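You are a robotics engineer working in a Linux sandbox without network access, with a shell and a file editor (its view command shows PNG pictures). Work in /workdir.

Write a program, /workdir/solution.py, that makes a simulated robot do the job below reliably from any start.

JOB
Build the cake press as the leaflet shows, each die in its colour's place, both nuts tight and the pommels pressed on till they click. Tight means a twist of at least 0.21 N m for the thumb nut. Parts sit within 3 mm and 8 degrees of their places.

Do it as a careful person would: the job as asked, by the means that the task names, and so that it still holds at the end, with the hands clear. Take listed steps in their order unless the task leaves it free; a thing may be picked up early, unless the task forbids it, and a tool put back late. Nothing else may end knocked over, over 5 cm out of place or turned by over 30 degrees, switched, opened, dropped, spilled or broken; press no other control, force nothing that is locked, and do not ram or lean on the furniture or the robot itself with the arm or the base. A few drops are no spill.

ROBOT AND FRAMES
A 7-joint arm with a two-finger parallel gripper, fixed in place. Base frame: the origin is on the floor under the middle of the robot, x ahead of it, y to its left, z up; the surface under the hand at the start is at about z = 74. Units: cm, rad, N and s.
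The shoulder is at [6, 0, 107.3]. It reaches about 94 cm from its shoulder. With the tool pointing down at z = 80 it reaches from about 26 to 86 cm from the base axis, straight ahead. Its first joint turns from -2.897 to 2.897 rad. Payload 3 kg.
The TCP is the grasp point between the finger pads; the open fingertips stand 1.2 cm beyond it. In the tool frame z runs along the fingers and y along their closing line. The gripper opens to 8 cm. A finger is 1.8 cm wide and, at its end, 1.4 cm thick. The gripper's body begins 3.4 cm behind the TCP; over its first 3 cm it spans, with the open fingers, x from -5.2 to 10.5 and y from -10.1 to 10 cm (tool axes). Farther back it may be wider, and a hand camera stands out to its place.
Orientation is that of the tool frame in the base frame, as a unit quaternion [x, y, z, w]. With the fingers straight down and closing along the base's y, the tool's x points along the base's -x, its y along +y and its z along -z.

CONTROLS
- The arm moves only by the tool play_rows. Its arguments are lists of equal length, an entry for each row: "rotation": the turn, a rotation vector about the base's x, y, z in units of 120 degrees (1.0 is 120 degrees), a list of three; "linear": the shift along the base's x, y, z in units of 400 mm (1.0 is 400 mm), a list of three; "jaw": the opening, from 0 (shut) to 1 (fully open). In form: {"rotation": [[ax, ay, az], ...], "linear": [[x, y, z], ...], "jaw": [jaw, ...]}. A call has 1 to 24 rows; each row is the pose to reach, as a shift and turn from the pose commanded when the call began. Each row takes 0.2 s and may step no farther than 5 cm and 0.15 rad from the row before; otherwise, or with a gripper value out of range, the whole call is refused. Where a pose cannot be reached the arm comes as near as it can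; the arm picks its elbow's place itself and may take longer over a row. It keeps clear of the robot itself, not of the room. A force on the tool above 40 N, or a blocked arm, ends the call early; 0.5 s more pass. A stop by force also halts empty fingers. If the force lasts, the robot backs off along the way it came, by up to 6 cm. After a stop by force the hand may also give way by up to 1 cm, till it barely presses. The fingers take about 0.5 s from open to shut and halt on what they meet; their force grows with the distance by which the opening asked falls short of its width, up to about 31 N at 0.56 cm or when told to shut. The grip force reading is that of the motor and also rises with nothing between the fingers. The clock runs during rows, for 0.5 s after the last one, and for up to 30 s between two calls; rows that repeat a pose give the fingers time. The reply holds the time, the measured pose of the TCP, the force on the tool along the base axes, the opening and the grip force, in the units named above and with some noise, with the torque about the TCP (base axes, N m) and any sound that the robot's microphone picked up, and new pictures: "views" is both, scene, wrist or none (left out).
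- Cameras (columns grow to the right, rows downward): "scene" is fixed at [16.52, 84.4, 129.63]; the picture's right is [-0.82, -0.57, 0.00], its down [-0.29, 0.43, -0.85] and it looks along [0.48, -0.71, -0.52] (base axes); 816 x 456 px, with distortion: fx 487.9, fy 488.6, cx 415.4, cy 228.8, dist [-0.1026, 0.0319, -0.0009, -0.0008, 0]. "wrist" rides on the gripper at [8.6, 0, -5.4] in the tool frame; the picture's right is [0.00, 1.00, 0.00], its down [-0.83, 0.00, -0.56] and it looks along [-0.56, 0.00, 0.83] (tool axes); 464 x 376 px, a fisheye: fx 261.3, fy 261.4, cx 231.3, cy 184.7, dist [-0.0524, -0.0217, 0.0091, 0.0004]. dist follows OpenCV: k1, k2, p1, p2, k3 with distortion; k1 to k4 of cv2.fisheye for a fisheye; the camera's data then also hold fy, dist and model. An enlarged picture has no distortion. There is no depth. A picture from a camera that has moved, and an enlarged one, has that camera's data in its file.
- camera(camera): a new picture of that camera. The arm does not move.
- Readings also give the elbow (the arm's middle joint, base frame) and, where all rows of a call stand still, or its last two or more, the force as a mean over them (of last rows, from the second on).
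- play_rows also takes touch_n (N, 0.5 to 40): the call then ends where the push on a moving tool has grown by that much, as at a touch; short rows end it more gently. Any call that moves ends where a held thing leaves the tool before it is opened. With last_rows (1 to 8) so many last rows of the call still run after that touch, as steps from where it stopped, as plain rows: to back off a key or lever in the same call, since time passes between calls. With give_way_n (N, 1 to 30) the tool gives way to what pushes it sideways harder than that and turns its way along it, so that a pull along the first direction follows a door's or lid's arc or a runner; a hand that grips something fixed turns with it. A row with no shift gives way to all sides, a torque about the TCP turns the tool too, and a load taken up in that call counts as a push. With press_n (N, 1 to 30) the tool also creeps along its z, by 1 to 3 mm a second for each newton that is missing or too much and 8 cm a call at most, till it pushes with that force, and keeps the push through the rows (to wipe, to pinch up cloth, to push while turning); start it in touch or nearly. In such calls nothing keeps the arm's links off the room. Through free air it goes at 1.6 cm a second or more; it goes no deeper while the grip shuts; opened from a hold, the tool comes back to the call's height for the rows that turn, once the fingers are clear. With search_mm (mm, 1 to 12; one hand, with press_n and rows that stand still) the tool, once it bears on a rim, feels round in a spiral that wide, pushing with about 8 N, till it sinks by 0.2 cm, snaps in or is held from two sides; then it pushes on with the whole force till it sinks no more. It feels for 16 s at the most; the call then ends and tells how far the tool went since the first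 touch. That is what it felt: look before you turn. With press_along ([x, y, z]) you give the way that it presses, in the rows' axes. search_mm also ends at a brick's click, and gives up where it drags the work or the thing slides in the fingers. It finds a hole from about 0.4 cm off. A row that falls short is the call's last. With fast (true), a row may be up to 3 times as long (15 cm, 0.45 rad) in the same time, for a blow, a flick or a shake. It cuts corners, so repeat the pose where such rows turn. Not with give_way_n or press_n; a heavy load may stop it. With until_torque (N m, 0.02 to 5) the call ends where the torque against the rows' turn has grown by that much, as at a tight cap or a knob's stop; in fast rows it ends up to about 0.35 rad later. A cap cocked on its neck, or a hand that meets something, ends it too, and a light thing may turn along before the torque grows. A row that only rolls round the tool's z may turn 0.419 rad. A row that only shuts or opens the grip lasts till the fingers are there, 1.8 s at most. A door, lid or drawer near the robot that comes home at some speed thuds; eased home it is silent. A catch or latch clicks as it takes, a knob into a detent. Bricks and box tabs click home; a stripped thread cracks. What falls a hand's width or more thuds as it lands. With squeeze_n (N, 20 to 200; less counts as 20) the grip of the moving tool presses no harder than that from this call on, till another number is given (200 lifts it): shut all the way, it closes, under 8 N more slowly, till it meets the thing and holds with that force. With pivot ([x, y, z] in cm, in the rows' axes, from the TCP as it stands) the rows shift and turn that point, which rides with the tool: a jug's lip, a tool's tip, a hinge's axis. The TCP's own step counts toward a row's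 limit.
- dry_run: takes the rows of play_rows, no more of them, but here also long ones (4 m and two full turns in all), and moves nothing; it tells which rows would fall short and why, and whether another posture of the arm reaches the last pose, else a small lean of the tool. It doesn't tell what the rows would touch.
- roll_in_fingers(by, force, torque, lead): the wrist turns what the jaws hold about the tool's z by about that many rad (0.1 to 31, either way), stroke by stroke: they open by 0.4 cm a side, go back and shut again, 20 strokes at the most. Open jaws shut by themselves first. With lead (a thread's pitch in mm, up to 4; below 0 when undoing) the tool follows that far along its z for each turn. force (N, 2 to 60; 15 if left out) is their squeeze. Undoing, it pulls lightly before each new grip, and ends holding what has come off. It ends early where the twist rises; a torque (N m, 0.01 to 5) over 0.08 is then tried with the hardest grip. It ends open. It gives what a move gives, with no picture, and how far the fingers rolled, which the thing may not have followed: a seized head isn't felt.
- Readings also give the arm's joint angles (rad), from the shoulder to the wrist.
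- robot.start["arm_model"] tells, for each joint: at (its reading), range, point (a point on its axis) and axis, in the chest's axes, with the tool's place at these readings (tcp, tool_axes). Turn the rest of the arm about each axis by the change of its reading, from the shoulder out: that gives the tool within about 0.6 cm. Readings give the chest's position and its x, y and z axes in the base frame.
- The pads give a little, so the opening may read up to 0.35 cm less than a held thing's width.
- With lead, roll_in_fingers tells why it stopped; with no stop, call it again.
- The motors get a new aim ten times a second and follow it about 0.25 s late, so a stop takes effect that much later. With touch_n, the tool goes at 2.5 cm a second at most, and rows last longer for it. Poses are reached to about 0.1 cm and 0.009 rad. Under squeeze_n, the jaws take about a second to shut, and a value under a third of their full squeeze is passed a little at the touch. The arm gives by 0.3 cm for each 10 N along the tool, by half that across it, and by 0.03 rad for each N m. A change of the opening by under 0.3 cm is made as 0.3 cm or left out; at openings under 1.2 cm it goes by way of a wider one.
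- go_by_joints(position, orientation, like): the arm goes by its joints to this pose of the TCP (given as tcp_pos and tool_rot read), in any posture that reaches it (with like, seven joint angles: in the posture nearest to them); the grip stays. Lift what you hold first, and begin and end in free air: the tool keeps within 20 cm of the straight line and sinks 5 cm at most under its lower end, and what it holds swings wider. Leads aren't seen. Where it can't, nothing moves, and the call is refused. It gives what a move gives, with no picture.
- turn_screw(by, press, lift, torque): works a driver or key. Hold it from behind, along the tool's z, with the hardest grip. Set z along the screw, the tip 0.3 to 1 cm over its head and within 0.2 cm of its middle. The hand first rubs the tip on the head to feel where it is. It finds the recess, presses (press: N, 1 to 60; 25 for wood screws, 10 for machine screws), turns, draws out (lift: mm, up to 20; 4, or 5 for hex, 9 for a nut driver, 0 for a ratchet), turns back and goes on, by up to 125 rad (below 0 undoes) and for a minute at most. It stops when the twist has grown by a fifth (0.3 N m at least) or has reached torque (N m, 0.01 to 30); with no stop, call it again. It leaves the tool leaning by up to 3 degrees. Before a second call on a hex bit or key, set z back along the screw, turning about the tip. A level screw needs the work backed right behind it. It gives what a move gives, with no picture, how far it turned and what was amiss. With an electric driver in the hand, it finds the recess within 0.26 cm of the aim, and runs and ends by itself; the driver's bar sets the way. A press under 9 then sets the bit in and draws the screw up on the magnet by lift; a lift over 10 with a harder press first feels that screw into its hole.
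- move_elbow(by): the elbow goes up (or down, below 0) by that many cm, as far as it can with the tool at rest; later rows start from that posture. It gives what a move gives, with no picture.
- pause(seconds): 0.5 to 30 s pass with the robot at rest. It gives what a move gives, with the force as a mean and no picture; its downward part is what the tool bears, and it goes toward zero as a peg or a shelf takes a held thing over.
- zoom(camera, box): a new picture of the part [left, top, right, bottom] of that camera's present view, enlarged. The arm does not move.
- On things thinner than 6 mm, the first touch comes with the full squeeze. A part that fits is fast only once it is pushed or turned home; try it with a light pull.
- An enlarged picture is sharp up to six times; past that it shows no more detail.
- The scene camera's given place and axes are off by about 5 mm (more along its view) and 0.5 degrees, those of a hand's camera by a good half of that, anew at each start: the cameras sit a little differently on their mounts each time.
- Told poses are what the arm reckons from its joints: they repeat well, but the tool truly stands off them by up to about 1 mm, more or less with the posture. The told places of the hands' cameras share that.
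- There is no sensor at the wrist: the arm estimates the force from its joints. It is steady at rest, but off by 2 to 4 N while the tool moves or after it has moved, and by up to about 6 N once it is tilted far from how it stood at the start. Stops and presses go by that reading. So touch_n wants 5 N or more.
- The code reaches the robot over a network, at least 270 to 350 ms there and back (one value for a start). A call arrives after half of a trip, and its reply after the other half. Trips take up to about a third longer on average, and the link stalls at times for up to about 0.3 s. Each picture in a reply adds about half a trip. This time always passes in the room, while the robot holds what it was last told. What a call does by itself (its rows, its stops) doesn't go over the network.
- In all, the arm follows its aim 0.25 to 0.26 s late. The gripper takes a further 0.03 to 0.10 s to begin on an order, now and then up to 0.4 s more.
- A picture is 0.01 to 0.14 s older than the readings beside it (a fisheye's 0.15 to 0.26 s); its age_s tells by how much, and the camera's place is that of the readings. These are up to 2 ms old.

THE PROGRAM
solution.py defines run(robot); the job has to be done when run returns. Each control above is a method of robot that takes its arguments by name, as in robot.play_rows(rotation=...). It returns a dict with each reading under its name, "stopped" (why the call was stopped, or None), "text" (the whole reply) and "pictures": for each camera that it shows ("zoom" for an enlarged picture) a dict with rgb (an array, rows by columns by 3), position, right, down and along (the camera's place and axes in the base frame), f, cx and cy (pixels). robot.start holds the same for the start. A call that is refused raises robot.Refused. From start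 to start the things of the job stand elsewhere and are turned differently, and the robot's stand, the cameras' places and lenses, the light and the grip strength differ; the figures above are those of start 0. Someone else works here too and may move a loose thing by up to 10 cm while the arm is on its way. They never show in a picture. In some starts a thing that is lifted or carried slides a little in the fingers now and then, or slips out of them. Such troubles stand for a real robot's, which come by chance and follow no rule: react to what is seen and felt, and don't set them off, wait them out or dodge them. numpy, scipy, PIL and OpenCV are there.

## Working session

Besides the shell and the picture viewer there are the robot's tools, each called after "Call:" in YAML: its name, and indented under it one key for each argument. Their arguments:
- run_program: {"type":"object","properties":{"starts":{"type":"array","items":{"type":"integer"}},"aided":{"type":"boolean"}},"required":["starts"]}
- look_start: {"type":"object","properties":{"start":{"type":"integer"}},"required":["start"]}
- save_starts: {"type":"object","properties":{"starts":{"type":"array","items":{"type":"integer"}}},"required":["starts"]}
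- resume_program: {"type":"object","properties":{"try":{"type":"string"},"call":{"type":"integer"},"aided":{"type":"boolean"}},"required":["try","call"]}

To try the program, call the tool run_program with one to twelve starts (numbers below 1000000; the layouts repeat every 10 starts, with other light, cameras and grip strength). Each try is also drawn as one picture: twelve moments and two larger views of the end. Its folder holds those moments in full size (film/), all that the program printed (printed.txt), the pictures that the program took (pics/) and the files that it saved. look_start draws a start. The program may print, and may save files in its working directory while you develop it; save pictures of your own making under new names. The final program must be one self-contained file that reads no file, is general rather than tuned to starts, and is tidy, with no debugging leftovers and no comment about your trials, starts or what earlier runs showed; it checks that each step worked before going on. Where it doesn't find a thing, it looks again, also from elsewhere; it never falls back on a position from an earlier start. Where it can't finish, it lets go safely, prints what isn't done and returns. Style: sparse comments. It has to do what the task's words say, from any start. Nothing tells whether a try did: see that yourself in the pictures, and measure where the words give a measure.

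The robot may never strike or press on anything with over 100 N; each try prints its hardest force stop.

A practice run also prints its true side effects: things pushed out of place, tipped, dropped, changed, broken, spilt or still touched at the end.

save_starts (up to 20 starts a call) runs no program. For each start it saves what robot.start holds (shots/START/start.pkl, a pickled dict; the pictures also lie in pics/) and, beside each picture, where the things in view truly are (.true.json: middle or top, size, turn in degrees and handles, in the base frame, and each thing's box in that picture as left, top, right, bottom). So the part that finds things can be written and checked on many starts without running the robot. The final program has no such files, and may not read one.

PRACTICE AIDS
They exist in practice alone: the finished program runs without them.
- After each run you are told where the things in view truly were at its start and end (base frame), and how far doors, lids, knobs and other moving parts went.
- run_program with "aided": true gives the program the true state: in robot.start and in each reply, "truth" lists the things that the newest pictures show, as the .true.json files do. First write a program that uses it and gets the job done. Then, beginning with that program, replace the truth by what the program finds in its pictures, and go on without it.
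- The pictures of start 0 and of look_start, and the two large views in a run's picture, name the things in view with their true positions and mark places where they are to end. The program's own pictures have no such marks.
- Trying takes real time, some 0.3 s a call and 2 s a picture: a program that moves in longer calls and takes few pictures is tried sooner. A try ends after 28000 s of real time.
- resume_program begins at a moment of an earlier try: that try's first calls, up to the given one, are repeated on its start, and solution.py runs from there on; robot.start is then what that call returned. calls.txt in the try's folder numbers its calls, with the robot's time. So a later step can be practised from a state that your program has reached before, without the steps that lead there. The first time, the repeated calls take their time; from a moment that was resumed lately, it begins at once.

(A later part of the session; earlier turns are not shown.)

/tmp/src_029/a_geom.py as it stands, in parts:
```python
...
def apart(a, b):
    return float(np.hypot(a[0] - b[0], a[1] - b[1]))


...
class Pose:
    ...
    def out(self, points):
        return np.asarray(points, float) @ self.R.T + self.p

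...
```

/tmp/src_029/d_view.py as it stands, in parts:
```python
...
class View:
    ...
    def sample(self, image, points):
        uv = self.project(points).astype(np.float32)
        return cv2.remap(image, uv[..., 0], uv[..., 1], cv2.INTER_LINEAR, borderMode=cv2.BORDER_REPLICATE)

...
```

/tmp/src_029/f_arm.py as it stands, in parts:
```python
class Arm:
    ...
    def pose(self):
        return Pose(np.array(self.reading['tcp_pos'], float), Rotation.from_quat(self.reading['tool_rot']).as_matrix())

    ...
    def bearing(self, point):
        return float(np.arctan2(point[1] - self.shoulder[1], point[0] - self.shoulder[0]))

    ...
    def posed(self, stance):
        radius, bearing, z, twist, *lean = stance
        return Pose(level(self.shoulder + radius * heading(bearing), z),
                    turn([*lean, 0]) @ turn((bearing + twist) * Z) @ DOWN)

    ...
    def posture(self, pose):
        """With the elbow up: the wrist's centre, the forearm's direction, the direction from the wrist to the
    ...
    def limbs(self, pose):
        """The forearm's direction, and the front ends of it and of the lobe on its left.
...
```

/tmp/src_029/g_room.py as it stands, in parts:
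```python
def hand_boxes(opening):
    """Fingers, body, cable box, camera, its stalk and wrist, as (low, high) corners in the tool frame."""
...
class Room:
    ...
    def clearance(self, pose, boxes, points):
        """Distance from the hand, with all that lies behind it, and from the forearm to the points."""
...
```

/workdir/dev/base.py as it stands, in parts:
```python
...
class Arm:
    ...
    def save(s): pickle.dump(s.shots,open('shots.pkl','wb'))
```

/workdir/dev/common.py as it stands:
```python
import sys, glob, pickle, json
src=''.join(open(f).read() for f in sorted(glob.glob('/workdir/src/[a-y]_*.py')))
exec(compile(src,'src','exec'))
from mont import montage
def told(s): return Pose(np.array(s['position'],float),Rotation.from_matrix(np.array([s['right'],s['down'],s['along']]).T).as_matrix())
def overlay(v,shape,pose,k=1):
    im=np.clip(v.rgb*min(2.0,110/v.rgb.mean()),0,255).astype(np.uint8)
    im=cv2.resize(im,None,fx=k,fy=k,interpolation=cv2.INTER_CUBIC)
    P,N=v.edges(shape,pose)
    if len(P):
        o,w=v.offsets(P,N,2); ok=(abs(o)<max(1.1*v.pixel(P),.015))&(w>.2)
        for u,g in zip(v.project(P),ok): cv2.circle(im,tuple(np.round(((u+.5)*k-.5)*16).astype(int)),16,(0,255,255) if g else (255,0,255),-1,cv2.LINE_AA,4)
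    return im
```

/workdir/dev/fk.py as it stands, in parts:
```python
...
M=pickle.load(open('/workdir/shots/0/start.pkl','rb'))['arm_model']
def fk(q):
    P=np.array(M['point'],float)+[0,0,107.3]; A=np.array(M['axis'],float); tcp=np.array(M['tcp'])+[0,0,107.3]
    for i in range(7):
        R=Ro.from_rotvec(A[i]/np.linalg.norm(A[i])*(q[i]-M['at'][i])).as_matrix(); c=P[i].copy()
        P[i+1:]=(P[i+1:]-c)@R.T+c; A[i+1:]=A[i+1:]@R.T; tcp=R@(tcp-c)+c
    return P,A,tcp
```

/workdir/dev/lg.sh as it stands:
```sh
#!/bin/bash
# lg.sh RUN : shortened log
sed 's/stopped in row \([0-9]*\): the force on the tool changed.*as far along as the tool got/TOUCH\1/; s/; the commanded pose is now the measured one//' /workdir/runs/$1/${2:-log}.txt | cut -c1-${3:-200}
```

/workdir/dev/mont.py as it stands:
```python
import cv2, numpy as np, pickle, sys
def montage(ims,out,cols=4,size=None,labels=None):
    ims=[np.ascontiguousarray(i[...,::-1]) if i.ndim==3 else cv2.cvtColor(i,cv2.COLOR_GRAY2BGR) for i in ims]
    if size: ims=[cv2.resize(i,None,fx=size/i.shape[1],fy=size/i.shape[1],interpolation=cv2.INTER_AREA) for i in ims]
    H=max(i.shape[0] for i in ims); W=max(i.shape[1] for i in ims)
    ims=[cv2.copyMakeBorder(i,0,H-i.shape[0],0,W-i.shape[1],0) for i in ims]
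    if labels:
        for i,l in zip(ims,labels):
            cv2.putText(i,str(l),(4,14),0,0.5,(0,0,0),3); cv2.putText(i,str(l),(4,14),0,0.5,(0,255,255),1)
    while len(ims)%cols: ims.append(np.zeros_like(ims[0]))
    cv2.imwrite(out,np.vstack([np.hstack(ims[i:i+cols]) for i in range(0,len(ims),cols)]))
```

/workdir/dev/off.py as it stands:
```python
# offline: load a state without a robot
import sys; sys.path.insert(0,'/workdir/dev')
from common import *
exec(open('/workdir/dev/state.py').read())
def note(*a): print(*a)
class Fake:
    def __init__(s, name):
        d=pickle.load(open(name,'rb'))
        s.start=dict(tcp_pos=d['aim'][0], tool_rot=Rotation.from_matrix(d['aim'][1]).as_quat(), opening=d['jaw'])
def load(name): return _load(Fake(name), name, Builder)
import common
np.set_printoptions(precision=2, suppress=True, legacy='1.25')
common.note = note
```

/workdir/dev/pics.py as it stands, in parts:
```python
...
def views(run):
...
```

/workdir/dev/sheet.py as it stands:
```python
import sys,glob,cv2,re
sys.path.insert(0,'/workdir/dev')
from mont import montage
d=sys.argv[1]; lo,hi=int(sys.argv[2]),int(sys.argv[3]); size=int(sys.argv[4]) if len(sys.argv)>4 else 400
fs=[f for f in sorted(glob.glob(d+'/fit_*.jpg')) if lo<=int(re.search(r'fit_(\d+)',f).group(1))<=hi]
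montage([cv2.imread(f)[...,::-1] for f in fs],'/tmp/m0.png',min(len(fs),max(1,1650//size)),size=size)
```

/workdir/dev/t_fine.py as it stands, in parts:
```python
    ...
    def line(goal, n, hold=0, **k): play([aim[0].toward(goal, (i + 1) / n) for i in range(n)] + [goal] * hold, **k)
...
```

View /tmp/m0.png

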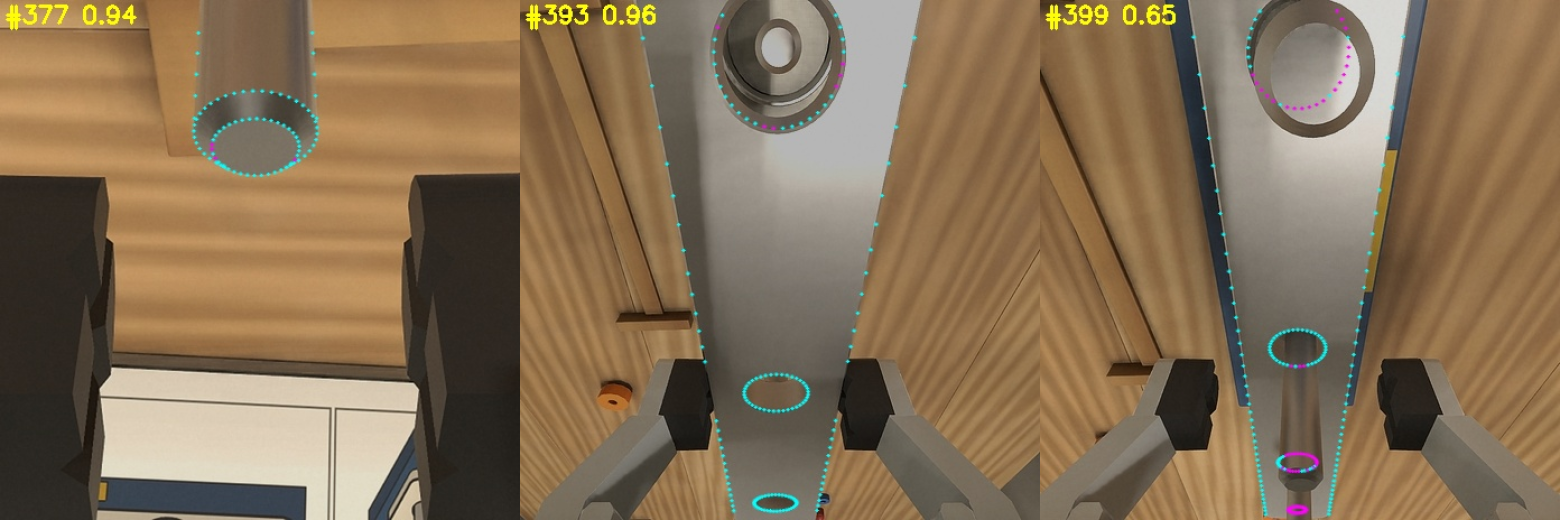

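```bash
cd /workdir && cat dev/fk.py; dev/lg.sh 029_start21 raw 200 | awk -F'[# ]' '$2>=459 && $2<=473'; grep -l 'blocked' runs/02[2-9]*/raw.txt | while read f; do echo $f; grep blocked $f | cut -c1-260; done
```

```text
import pickle, numpy as np
from scipy.spatial.transform import Rotation as Ro
M=pickle.load(open('/workdir/shots/0/start.pkl','rb'))['arm_model']
def fk(q):
    P=np.array(M['point'],float)+[0,0,107.3]; A=np.array(M['axis'],float); tcp=np.array(M['tcp'])+[0,0,107.3]
    for i in range(7):
        R=Ro.from_rotvec(A[i]/np.linalg.norm(A[i])*(q[i]-M['at'][i])).as_matrix(); c=P[i].copy()
        P[i+1:]=(P[i+1:]-c)@R.T+c; A[i+1:]=A[i+1:]@R.T; tcp=R@(tcp-c)+c
    return P,A,tcp
#459 play_rows 16 {'touch_n': 12} 924.6 [54.73 -35.69 79.33] [0.3 -0.7 0.6] 4.06 0.1 [-0.616 0.602 -0.073 2.014 1.058 0.597 -2.122] None
#460 zoom 0 {'camera': 'wrist'} None
#461 play_rows 1 {} 926.4 [54.77 -35.83 79.34] [0.6 -0.1 -0.3] 4.06 0 [-0.616 0.606 -0.075 2.009 1.056 0.599 -2.119] None
#462 play_rows 9 {'touch_n': 12} 929.3 [56.53 -34.77 75.71] [-0.5 0.1 0.6] 4.06 0.1 [-0.583 0.705 -0.065 1.946 1.114 0.559 -2.14] None
#463 play_rows 4 {} 931.3 [56.52 -34.77 75.71] [-0.6 0.2 0.5] 2.45 28.8 [-0.583 0.705 -0.065 1.946 1.114 0.559 -2.14] None
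#464 play_rows 3 {'touch_n': 12} 932.8 [56.61 -34.77 77.18] [0.7 -0.7 0.7] 2.45 29.8 [-0.574 0.67 -0.075 1.962 1.093 0.571 -2.114] None
#465 zoom 0 {'camera': 'wrist'} None
#466 play_rows 15 {} 938.1 [51.28 -35.93 81] [0.3 2.1 0.6] 2.45 28.5 [0.162 1 -0.761 1.658 -0.073 1.241 -0.913] None
#467 play_rows 8 {'touch_n': 12} 940.6 [51.21 -35.99 77.2] [0.8 2.9 0.4] 2.45 29.3 [0.127 1.068 -0.721 1.623 -0.054 1.206 -0.888] None
#468 zoom 0 {'camera': 'wrist'} None
#469 play_rows 24 {'touch_n': 5} 945.9 [51.23 -36.79 75.98] [-1.8 -4.5 0.5] 2.45 29 [0.101 1.094 -0.709 1.6 -0.049 1.189 -0.88] stopped in row 16: the arm was blocked (forearm on something outside)
#470 play_rows 4 {} 947.8 [51.22 -36.9 76.07] [0.3 1.1 0.7] 3.65 0 [0.099 1.094 -0.71 1.599 -0.051 1.19 -0.873] None
#471 play_rows 8 {'touch_n': 12} 950.3 [53.91 -35.48 78.33] [0.2 2.1 -1] 3.65 0.1 [0.11 1.08 -0.705 1.527 -0.054 1.279 -0.871] None
#472 play_rows 15 {} 954.2 [43.66 -31.39 100.99] [0.7 0.3 0.1] 3.65 0.2 [0.553 -0.283 -1.218 2.342 -0.335 0.923 0.248] None
#473 move_elbow 0 {'by': 25} 955.7 [43.69 -31.39 101] [0.4 1 0.6] 3.65 0 [0.419 -0.209 -1.093 2.346 -0.237 0.902 0.173] None
runs/023_start1/raw.txt
#258 play_rows 5 {'touch_n': 8} 493.2 [79.6 16.98 77.1] [-0.6 0.6 -0.3] 4.69 0 [-0.063 1.014 0.216 1.511 -1.292 0.052 -2.098] stopped in row 4: the arm was blocked; the commanded pose is now the measured one
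runs/027_start16/raw.txt
#153 play_rows 9 {'touch_n': 12} 274 [30.17 -81.72 78.46] [4 -0.1 -0.7] 4.48 0.2 [-1.227 1.232 -0.168 1.094 -0.744 0.105 -2.098] stopped in row 5: the arm was blocked (forearm on something outside); the commanded pose is now the measured one
runs/029_start21/raw.txt
#469 play_rows 24 {'touch_n': 5} 945.9 [51.23 -36.79 75.98] [-1.8 -4.5 0.5] 2.45 29 [0.101 1.094 -0.709 1.6 -0.049 1.189 -0.88] stopped in row 16: the arm was blocked (forearm on something outside); the commanded pose is now the measured one
```

```bash
cd /workdir && cat > /tmp/t2.py <<'E'
exec(open('/workdir/dev/off.py').read())
from fk import fk, M
b=load('runs/029_start21/state13.pkl'); arm=b.arm
q=[0.101,1.094,-0.709,1.6,-0.049,1.189,-0.88]
P,A,tcp=fk(q); print(P,A,tcp,sep='\n')
print(M['range'])
hand=arm.posed([apart(tcp,arm.shoulder),arm.bearing(tcp),tcp[2],*np.radians([63.831,-21.848,46.083])])
print('model',arm.posture(hand)); print(arm.limbs(hand))
stem=np.array([63.6,-15.3,86.4]); print('clear',b.room.clearance(hand,hand_boxes(4),stem[None]))
w=P[5]; f=A[4]/np.linalg.norm(A[4]); d=stem-w; print('along',d@f,'perp',d-(d@f)*f,np.linalg.norm(d-(d@f)*f),'axis6',d@A[5])
E
python /tmp/t2.py; python dev/sheet.py runs/029_start21 520 520 700; ls runs/029_start21/film
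```

```text
[[  6.     0.   107.3 ]
 [  6.     0.   107.3 ]
 [ 33.93   2.84 121.8 ]
 [ 37.33  -2.22 116.24]
 [ 59.56 -25.25  93.47]
 [ 59.56 -25.25  93.47]
 [ 58.23 -33.46  82.38]]
[[ 0.    0.    1.  ]
 [-0.1   0.99  0.  ]
 [ 0.88  0.09  0.46]
 [ 0.22  0.79 -0.58]
 [ 0.39 -0.62 -0.69]
 [ 0.18  0.78 -0.6 ]
 [-0.7  -0.33 -0.64]]
[ 51.26 -36.77  76.02]
[[-2.86234, 2.86234], [-1.72788, 1.72788], [-2.86234, 2.86234], [0.10472, 3.03687], [-2.86234, 2.86234], [-0.57596, 3.12414], [-3.64774, 2.07694]]
model (array([ 59.58, -27.92,  94.95]), array([ 0.55, -0.29, -0.79]), array([ 0.71, -0.22, -0.67]), 1.3078664640988236)
(array([ 0.55, -0.29, -0.79]), array([[ 59.58, -27.92,  94.95],
       [ 58.95, -21.05,  92.01],
       [ 59.58, -27.92,  94.95],
       [ 58.95, -21.05,  92.01]]))
clear 3.481111022678564
along 0.30220899526750805 perp [ 3.93 10.13 -6.86] 12.84966396282172 axis6 12.714729846865154
00_0s.png
01_60s.png
02_108s.png
03_181s.png
04_286s.png
05_444s.png
06_618s.png
07_808s.png
08_1000s.png
09_1239s.png
10_1620s.png
11_2012s.png
```

```bash
cd /workdir && dev/lg.sh 029_start21 raw 200 | awk -F'[# ]' '$2>=243 && $2<=266'; cat > /tmp/t3.py <<'E'
exec(open('/workdir/dev/pics.py').read())
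get,d=views('runs/029_start21')
ims=[np.clip(get(n).rgb*1.3,0,255).astype(np.uint8) for n in (245,252,258)]
montage(ims,'/tmp/m0.png',3,size=540)
E
python /tmp/t3.py
```

```text
#243 play_rows 6 {'touch_n': 8} 471.4 [82.43 23.71 81.86] [-0.2 -0.1 1.1] 6.38 0 [0.419 1.096 -0.213 1.049 0.307 0.892 -0.499] None
#244 play_rows 8 {} 474 [74.43 21.43 101.04] [-0.5 0.4 0.1] 6.38 0 [0.581 0.62 -0.377 1.375 0.234 1.194 -0.12] None
#245 zoom 0 {'camera': 'wrist'} None
#246 zoom 0 {'camera': 'wrist'} None
#247 zoom 0 {'camera': 'wrist'} None
#248 play_rows 7 {} 481.1 [88.38 16.66 86.79] [-0.2 1.3 -0.3] 6.38 0 [0.304 1.063 -0.197 1.052 0.449 0.712 -0.611] None
#249 play_rows 16 {'touch_n': 12} 483.2 [88.35 16.8 84.98] [0.3 0.4 -0.3] 6.38 0 [0.307 1.094 -0.195 1.044 0.443 0.684 -0.604] TOUCH6
#250 play_rows 24 {'touch_n': 25} 488.9 [88.37 16.7 80.32] [-2.2 1.1 4.3] 6.38 0.1 [0.279 1.194 -0.164 0.974 0.449 0.658 -0.623] None
#251 play_rows 5 {'touch_n': 25} 490.8 [88.46 16.74 79.4] [-1.6 0.6 4] 6.38 0 [0.279 1.218 -0.162 0.955 0.447 0.648 -0.621] None
#252 zoom 0 {'camera': 'wrist'} None
#253 play_rows 1 {} 492.6 [88.45 16.73 79.41] [-1.1 0.5 3.1] 6.38 0 [0.278 1.218 -0.161 0.953 0.447 0.651 -0.621] None
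#254 play_rows 6 {'touch_n': 12} 494.4 [88.72 16.95 78.66] [-0.6 1.1 -0.6] 6.38 0 [0.278 1.257 -0.164 0.902 0.438 0.663 -0.604] TOUCH4
#255 play_rows 11 {'touch_n': 25} 497.9 [89.24 17.34 76.92] [-1 0.1 1] 6.38 0.1 [0.269 1.347 -0.164 0.782 0.424 0.684 -0.578] stopped in row 11: the force on the tool passed its limit at 40 N (the rea
#256 play_rows 6 {'touch_n': 8} 500 [88.4 16.85 79.19] [-0.3 0 -0.7] 6.38 0.1 [0.278 1.22 -0.155 0.955 0.436 0.644 -0.614] None
#257 play_rows 9 {} 503.4 [76.46 14.64 101.07] [0.8 0.3 0.7] 6.38 0.2 [0.499 0.627 -0.4 1.372 0.25 1.189 -0.129] None
#258 zoom 0 {'camera': 'wrist'} None
#259 zoom 0 {'camera': 'wrist'} None
#260 play_rows 23 {} 511.9 [88.2 17.6 86.78] [-0.8 0.5 0.4] 6.38 0 [0.229 1.063 0.005 1.033 -0.265 0.721 -2.506] None
#261 play_rows 16 {'touch_n': 12} 515.9 [88.26 17.54 79.28] [-0.5 0.1 -0.4] 6.38 0.1 [0.229 1.222 0 0.937 -0.279 0.658 -2.485] None
#262 zoom 0 {'camera': 'wrist'} None
#263 play_rows 1 {} 517.7 [88.23 17.54 79.27] [-0.4 -0.2 0.2] 6.38 0 [0.229 1.22 0 0.941 -0.279 0.656 -2.485] None
#264 play_rows 6 {'touch_n': 12} 519.9 [89.28 17.37 76.72] [-0.3 0.1 1.3] 6.38 0 [0.223 1.374 0.009 0.723 -0.267 0.719 -2.512] None
#265 play_rows 4 {} 521.9 [89.29 17.37 76.76] [-0.2 0.4 1.3] 4.94 28.8 [0.223 1.372 0.007 0.724 -0.267 0.719 -2.512] None
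#266 play_rows 3 {'touch_n': 12} 523.5 [89.24 17.39 78.15] [0 0.1 -2] 4.94 28.9 [0.22 1.321 0.012 0.782 -0.271 0.712 -2.517] None
```

View /tmp/m0.png

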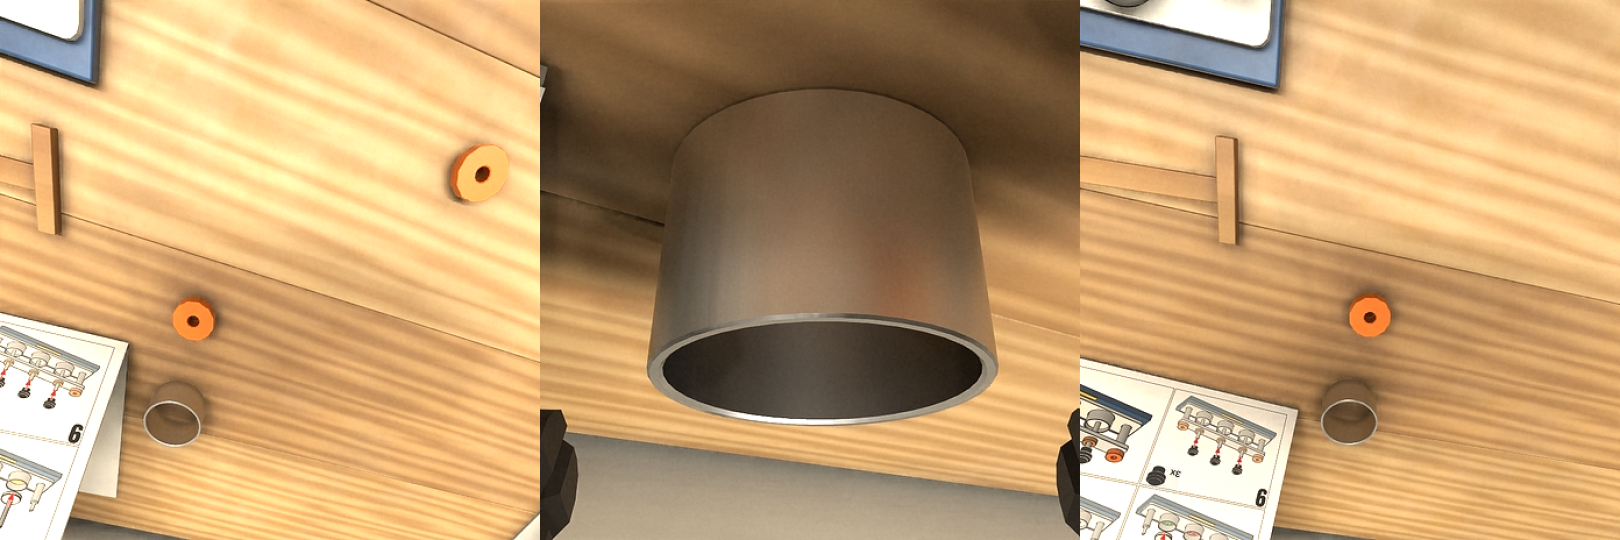

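```bash
cd /workdir && for d in runs/02[89]_start*; do r=${d#runs/}; dev/lg.sh $r raw 150 | grep -B1 "'touch_n': 25" | sed "s/^/$r /" ; done | cut -c1-175 | grep -v '^[0-9_a-z]* --' | head -60
cat > /tmp/t4.py <<'E'
exec(open('/workdir/dev/pics.py').read())
ims=[]
for run,ns in (('runs/029_start29',(658,)),('runs/029_start20',(545,)),('runs/029_start24',(357,))):
    get,d=views(run); b=load(sorted(glob.glob(run+'/state*.pkl'))[-1]); rest=[t for t in b.room.things if t.kind.name.startswith('rest')][0]
    print(rest.pose.p-[0,0,b.room.table],np.degrees(rest.pose.yaw))
    for n in ns:
        v=get(n)
        for h in (1.2,):
            xs,ys=np.meshgrid(np.arange(-18,18,.025),np.arange(-6,6,.025)); P=rest.pose.out(np.dstack([xs,ys,xs*0+h]))
            im=np.clip(v.sample(v.rgb,P)*1.2,0,255).astype(np.uint8)
            for x in range(-18,18): cv2.line(im,(int((x+18)/.025),230),(int((x+18)/.025),250 if x%5 else 290),(0,0,255),1)
            for y in range(-6,6): cv2.line(im,(710,int((y+6)/.025)),(730,int((y+6)/.025)),(0,0,255),1)
            ims.append(im)
Image.fromarray(np.vstack(ims)).save('/tmp/m0.png')
E
python /tmp/t4.py
```

```text
029_start21 #249 play_rows 16 {'touch_n': 12} 483.2 [88.35 16.8 84.98] [0.3 0.4 -0.3] 6.38 0 [0.307 1.094 -0.195 1.044 0.443 0.684 -0.604] TOUCH6
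029_start21 #250 play_rows 24 {'touch_n': 25} 488.9 [88.37 16.7 80.32] [-2.2 1.1 4.3] 6.38 0.1 [0.279 1.194 -0.164 0.974 0.449 0.658 -0.623] None
029_start21 #251 play_rows 5 {'touch_n': 25} 490.8 [88.46 16.74 79.4] [-1.6 0.6 4] 6.38 0 [0.279 1.218 -0.162 0.955 0.447 0.648 -0.621] None
029_start21 #254 play_rows 6 {'touch_n': 12} 494.4 [88.72 16.95 78.66] [-0.6 1.1 -0.6] 6.38 0 [0.278 1.257 -0.164 0.902 0.438 0.663 -0.604] TOUCH4
029_start21 #255 play_rows 11 {'touch_n': 25} 497.9 [89.24 17.34 76.92] [-1 0.1 1] 6.38 0.1 [0.269 1.347 -0.164 0.782 0.424 0.684 -0.578] stopped in row 11: the f
[72.93  5.55 -0.01] 91.68343764091186
[73.3  -0.03 -0.  ] 92.93307924577518
[81.06  8.04 -0.01] 91.32147344471265
```

View /tmp/m0.png

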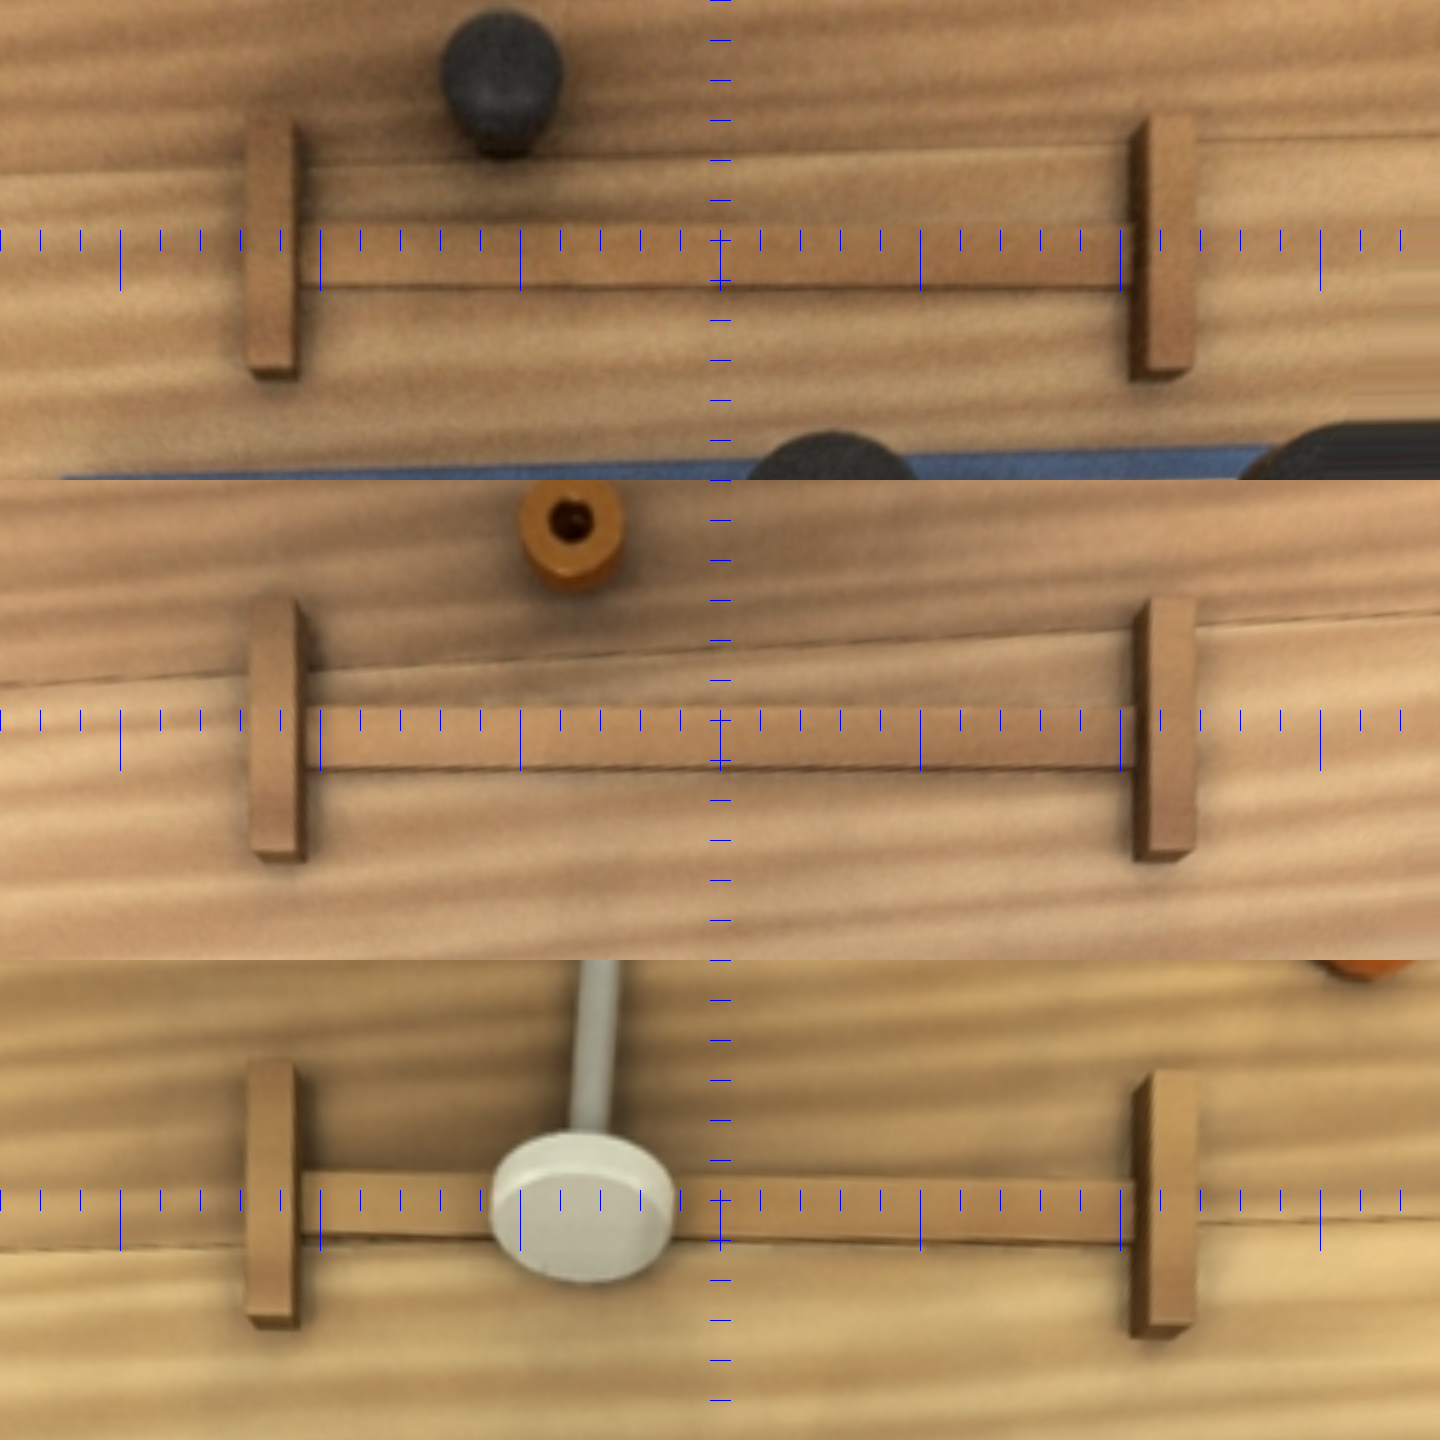

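```bash
cd /workdir && for d in runs/02[2-9]_start*; do r=${d#runs/}; [ -f $d/raw.txt ] && dev/lg.sh $r raw 170 | grep "'touch_n': 12" | grep -v 'None$' | sed "s/^/$r /" ; done | cut -c1-190 | head -40
```

```text
027_start16 #153 play_rows 9 {'touch_n': 12} 274 [30.17 -81.72 78.46] [4 -0.1 -0.7] 4.48 0.2 [-1.227 1.232 -0.168 1.094 -0.744 0.105 -2.098] stopped in row 5: the arm was blocked (fo
027_start19 #355 play_rows 9 {'touch_n': 12} 677.5 [87.93 -25.07 79.14] [0.4 0.2 0.4] 4.08 0 [-0.344 1.218 0.042 1.091 -0.361 0.195 -2.768] TOUCH3
028_start23 #76 play_rows 4 {'touch_n': 12} 126.1 [51.99 -21.49 76.93] [-0.1 0.7 0.2] 0 27 [-0.25 0.49 -0.155 2.332 0.22 0.332 -0.705] stopped in row 4: the held thing left the tool
029_start21 #249 play_rows 16 {'touch_n': 12} 483.2 [88.35 16.8 84.98] [0.3 0.4 -0.3] 6.38 0 [0.307 1.094 -0.195 1.044 0.443 0.684 -0.604] TOUCH6
029_start21 #254 play_rows 6 {'touch_n': 12} 494.4 [88.72 16.95 78.66] [-0.6 1.1 -0.6] 6.38 0 [0.278 1.257 -0.164 0.902 0.438 0.663 -0.604] TOUCH4
```

```bash
cd /workdir && dev/lg.sh 027_start19 raw 170 | awk -F'[# ]' '$2>=350 && $2<=385' | grep -v zoom; cat > /tmp/t3.py <<'E'
exec(open('/workdir/dev/pics.py').read())
get,d=views('runs/027_start19')
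ns=[int(l.split()[0][1:]) for l in open('runs/027_start19/raw.txt') if ' zoom ' in l]
ns=[n for n in ns if 348<n<362]; print(ns)
ims=[np.clip(get(n).rgb*1.3,0,255).astype(np.uint8) for n in ns[:3]]
montage(ims,'/tmp/m0.png',3,size=500)
E
python /tmp/t3.py
```

```text
#350 play_rows 24 {} 668.6 [86.83 -24.73 87.39] [-0.3 1.1 -0.2] 4.08 0 [-0.337 0.986 0.042 1.285 -0.274 0.271 -2.662] None
#351 play_rows 2 {} 670.6 [87.45 -25.01 86.84] [1 1.3 0.1] 4.08 0 [-0.353 1.023 0.054 1.25 -0.346 0.234 -2.786] None
#352 play_rows 15 {'touch_n': 12} 674.5 [87.49 -25.02 79.52] [-0.8 1.8 3.6] 4.08 0.1 [-0.346 1.19 0.04 1.136 -0.361 0.175 -2.766] None
#354 play_rows 1 {} 676.1 [87.55 -24.93 79.54] [-1.1 0.7 2.9] 4.08 0 [-0.342 1.192 0.038 1.134 -0.361 0.178 -2.763] None
#355 play_rows 9 {'touch_n': 12} 677.5 [87.93 -25.07 79.14] [0.4 0.2 0.4] 4.08 0 [-0.344 1.218 0.042 1.091 -0.361 0.195 -2.768] TOUCH3
#356 play_rows 6 {'touch_n': 8} 679.5 [86.51 -24.44 81.14] [0.9 1.6 1] 4.08 0.1 [-0.333 1.108 0.019 1.246 -0.379 0.15 -2.73] None
#357 play_rows 24 {} 685.7 [48.22 -31.49 97.61] [1.8 0.2 1] 4.08 0.1 [-0.309 0.014 -0.339 2.356 0.066 0.649 -0.661] None
#358 play_rows 6 {} 687.7 [39.53 -29.86 101.08] [1.4 0.2 0.8] 4.08 0 [-0.4 -0.229 -0.325 2.48 -0.089 0.878 0.07] None
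#360 play_rows 7 {} 691.3 [46.33 -35.84 86.54] [-0.2 -0.1 0.9] 4.08 0 [-0.407 0.321 -0.311 2.258 0.183 0.583 -0.389] None
#361 play_rows 17 {'touch_n': 12} 695.5 [46.36 -35.85 78.43] [0 -0.2 0.6] 4.08 0 [-0.468 0.515 -0.229 2.227 0.286 0.426 -0.463] None
#363 play_rows 1 {} 697.1 [46.49 -35.87 78.33] [1.2 -0.2 1.5] 4.08 0.1 [-0.459 0.52 -0.237 2.222 0.278 0.428 -0.452] None
#364 play_rows 4 {'touch_n': 12} 698.7 [46.52 -35.82 76.39] [-0.3 -0.1 1.3] 4.08 0 [-0.475 0.571 -0.216 2.206 0.295 0.394 -0.463] None
#365 play_rows 4 {} 700.6 [46.52 -35.81 76.4] [-0.2 0 1.4] 2.46 41 [-0.475 0.571 -0.215 2.206 0.295 0.394 -0.463] None
#366 play_rows 4 {'touch_n': 12} 702.2 [46.49 -35.78 77.91] [0.6 -1.1 -0.4] 2.46 41 [-0.473 0.529 -0.222 2.22 0.286 0.419 -0.468] None
#368 play_rows 24 {} 708.6 [61.57 12.82 91.87] [-0.2 0.2 -0.8] 2.46 41.2 [0.12 0.272 0.108 2.135 -0.042 0.74 -0.412] None
#369 play_rows 1 {} 709.7 [62.99 12.89 91.82] [0.1 -0.1 0.3] 2.46 41.4 [0.12 0.309 0.105 2.082 -0.047 0.756 -0.414] None
#370 play_rows 2 {'touch_n': 12} 710.9 [62.96 12.95 90.9] [-0.2 0.3 0.7] 2.46 40.5 [0.159 0.323 0.065 2.086 -0.03 0.735 -0.426] None
#372 play_rows 5 {} 713.4 [62.96 12.9 89.08] [0.8 -0.3 0.3] 2.46 41 [0.161 0.358 0.065 2.091 -0.035 0.696 -0.422] None
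#373 play_rows 24 {'touch_n': 6} 719 [62.96 12.82 85.89] [0.2 0 -0.2] 2.46 41.2 [0.159 0.417 0.063 2.1 -0.038 0.62 -0.422] None
#374 play_rows 2 {'touch_n': 6} 720.2 [62.94 12.85 85.61] [0.1 -0.6 0.3] 2.46 41 [0.159 0.422 0.063 2.1 -0.038 0.614 -0.422] None
#375 play_rows 19 {'touch_n': 6} 724.3 [62.96 12.89 84.2] [-0.2 -0.5 0.9] 2.46 40.7 [0.161 0.454 0.061 2.096 -0.042 0.588 -0.419] TOUCH16
#376 play_rows 4 {} 726.1 [62.96 12.89 84.2] [0.2 -0.5 0.5] 3.66 0.1 [0.161 0.454 0.061 2.096 -0.042 0.588 -0.419] None
#377 play_rows 4 {'touch_n': 12} 727.7 [62.91 12.82 85.8] [0.5 -0.6 -0.4] 3.66 0.1 [0.157 0.419 0.065 2.101 -0.038 0.618 -0.421] None
#379 play_rows 12 {} 732 [74.77 -21.36 101.14] [0.9 0.9 0.2] 3.66 0 [-0.155 0.607 -0.197 1.36 0.119 1.19 -0.07] None
#381 play_rows 3 {} 735.1 [74.76 -21.34 101.09] [0.9 1.6 -0.1] 3.66 0 [-0.154 0.607 -0.199 1.361 0.119 1.189 -0.061] None
#383 play_rows 6 {'touch_n': 8} 738.4 [74.74 -21.3 103.53] [1.1 -0.5 0.2] 4.05 0.1 [-0.155 0.59 -0.201 1.325 0.115 1.241 -0.058] None
#384 play_rows 3 {} 740.2 [74.79 -21.23 101.02] [1.6 -0.2 2.6] 8.01 0.1 [-0.154 0.607 -0.197 1.361 0.119 1.189 -0.059] None
[349, 353, 359]
```

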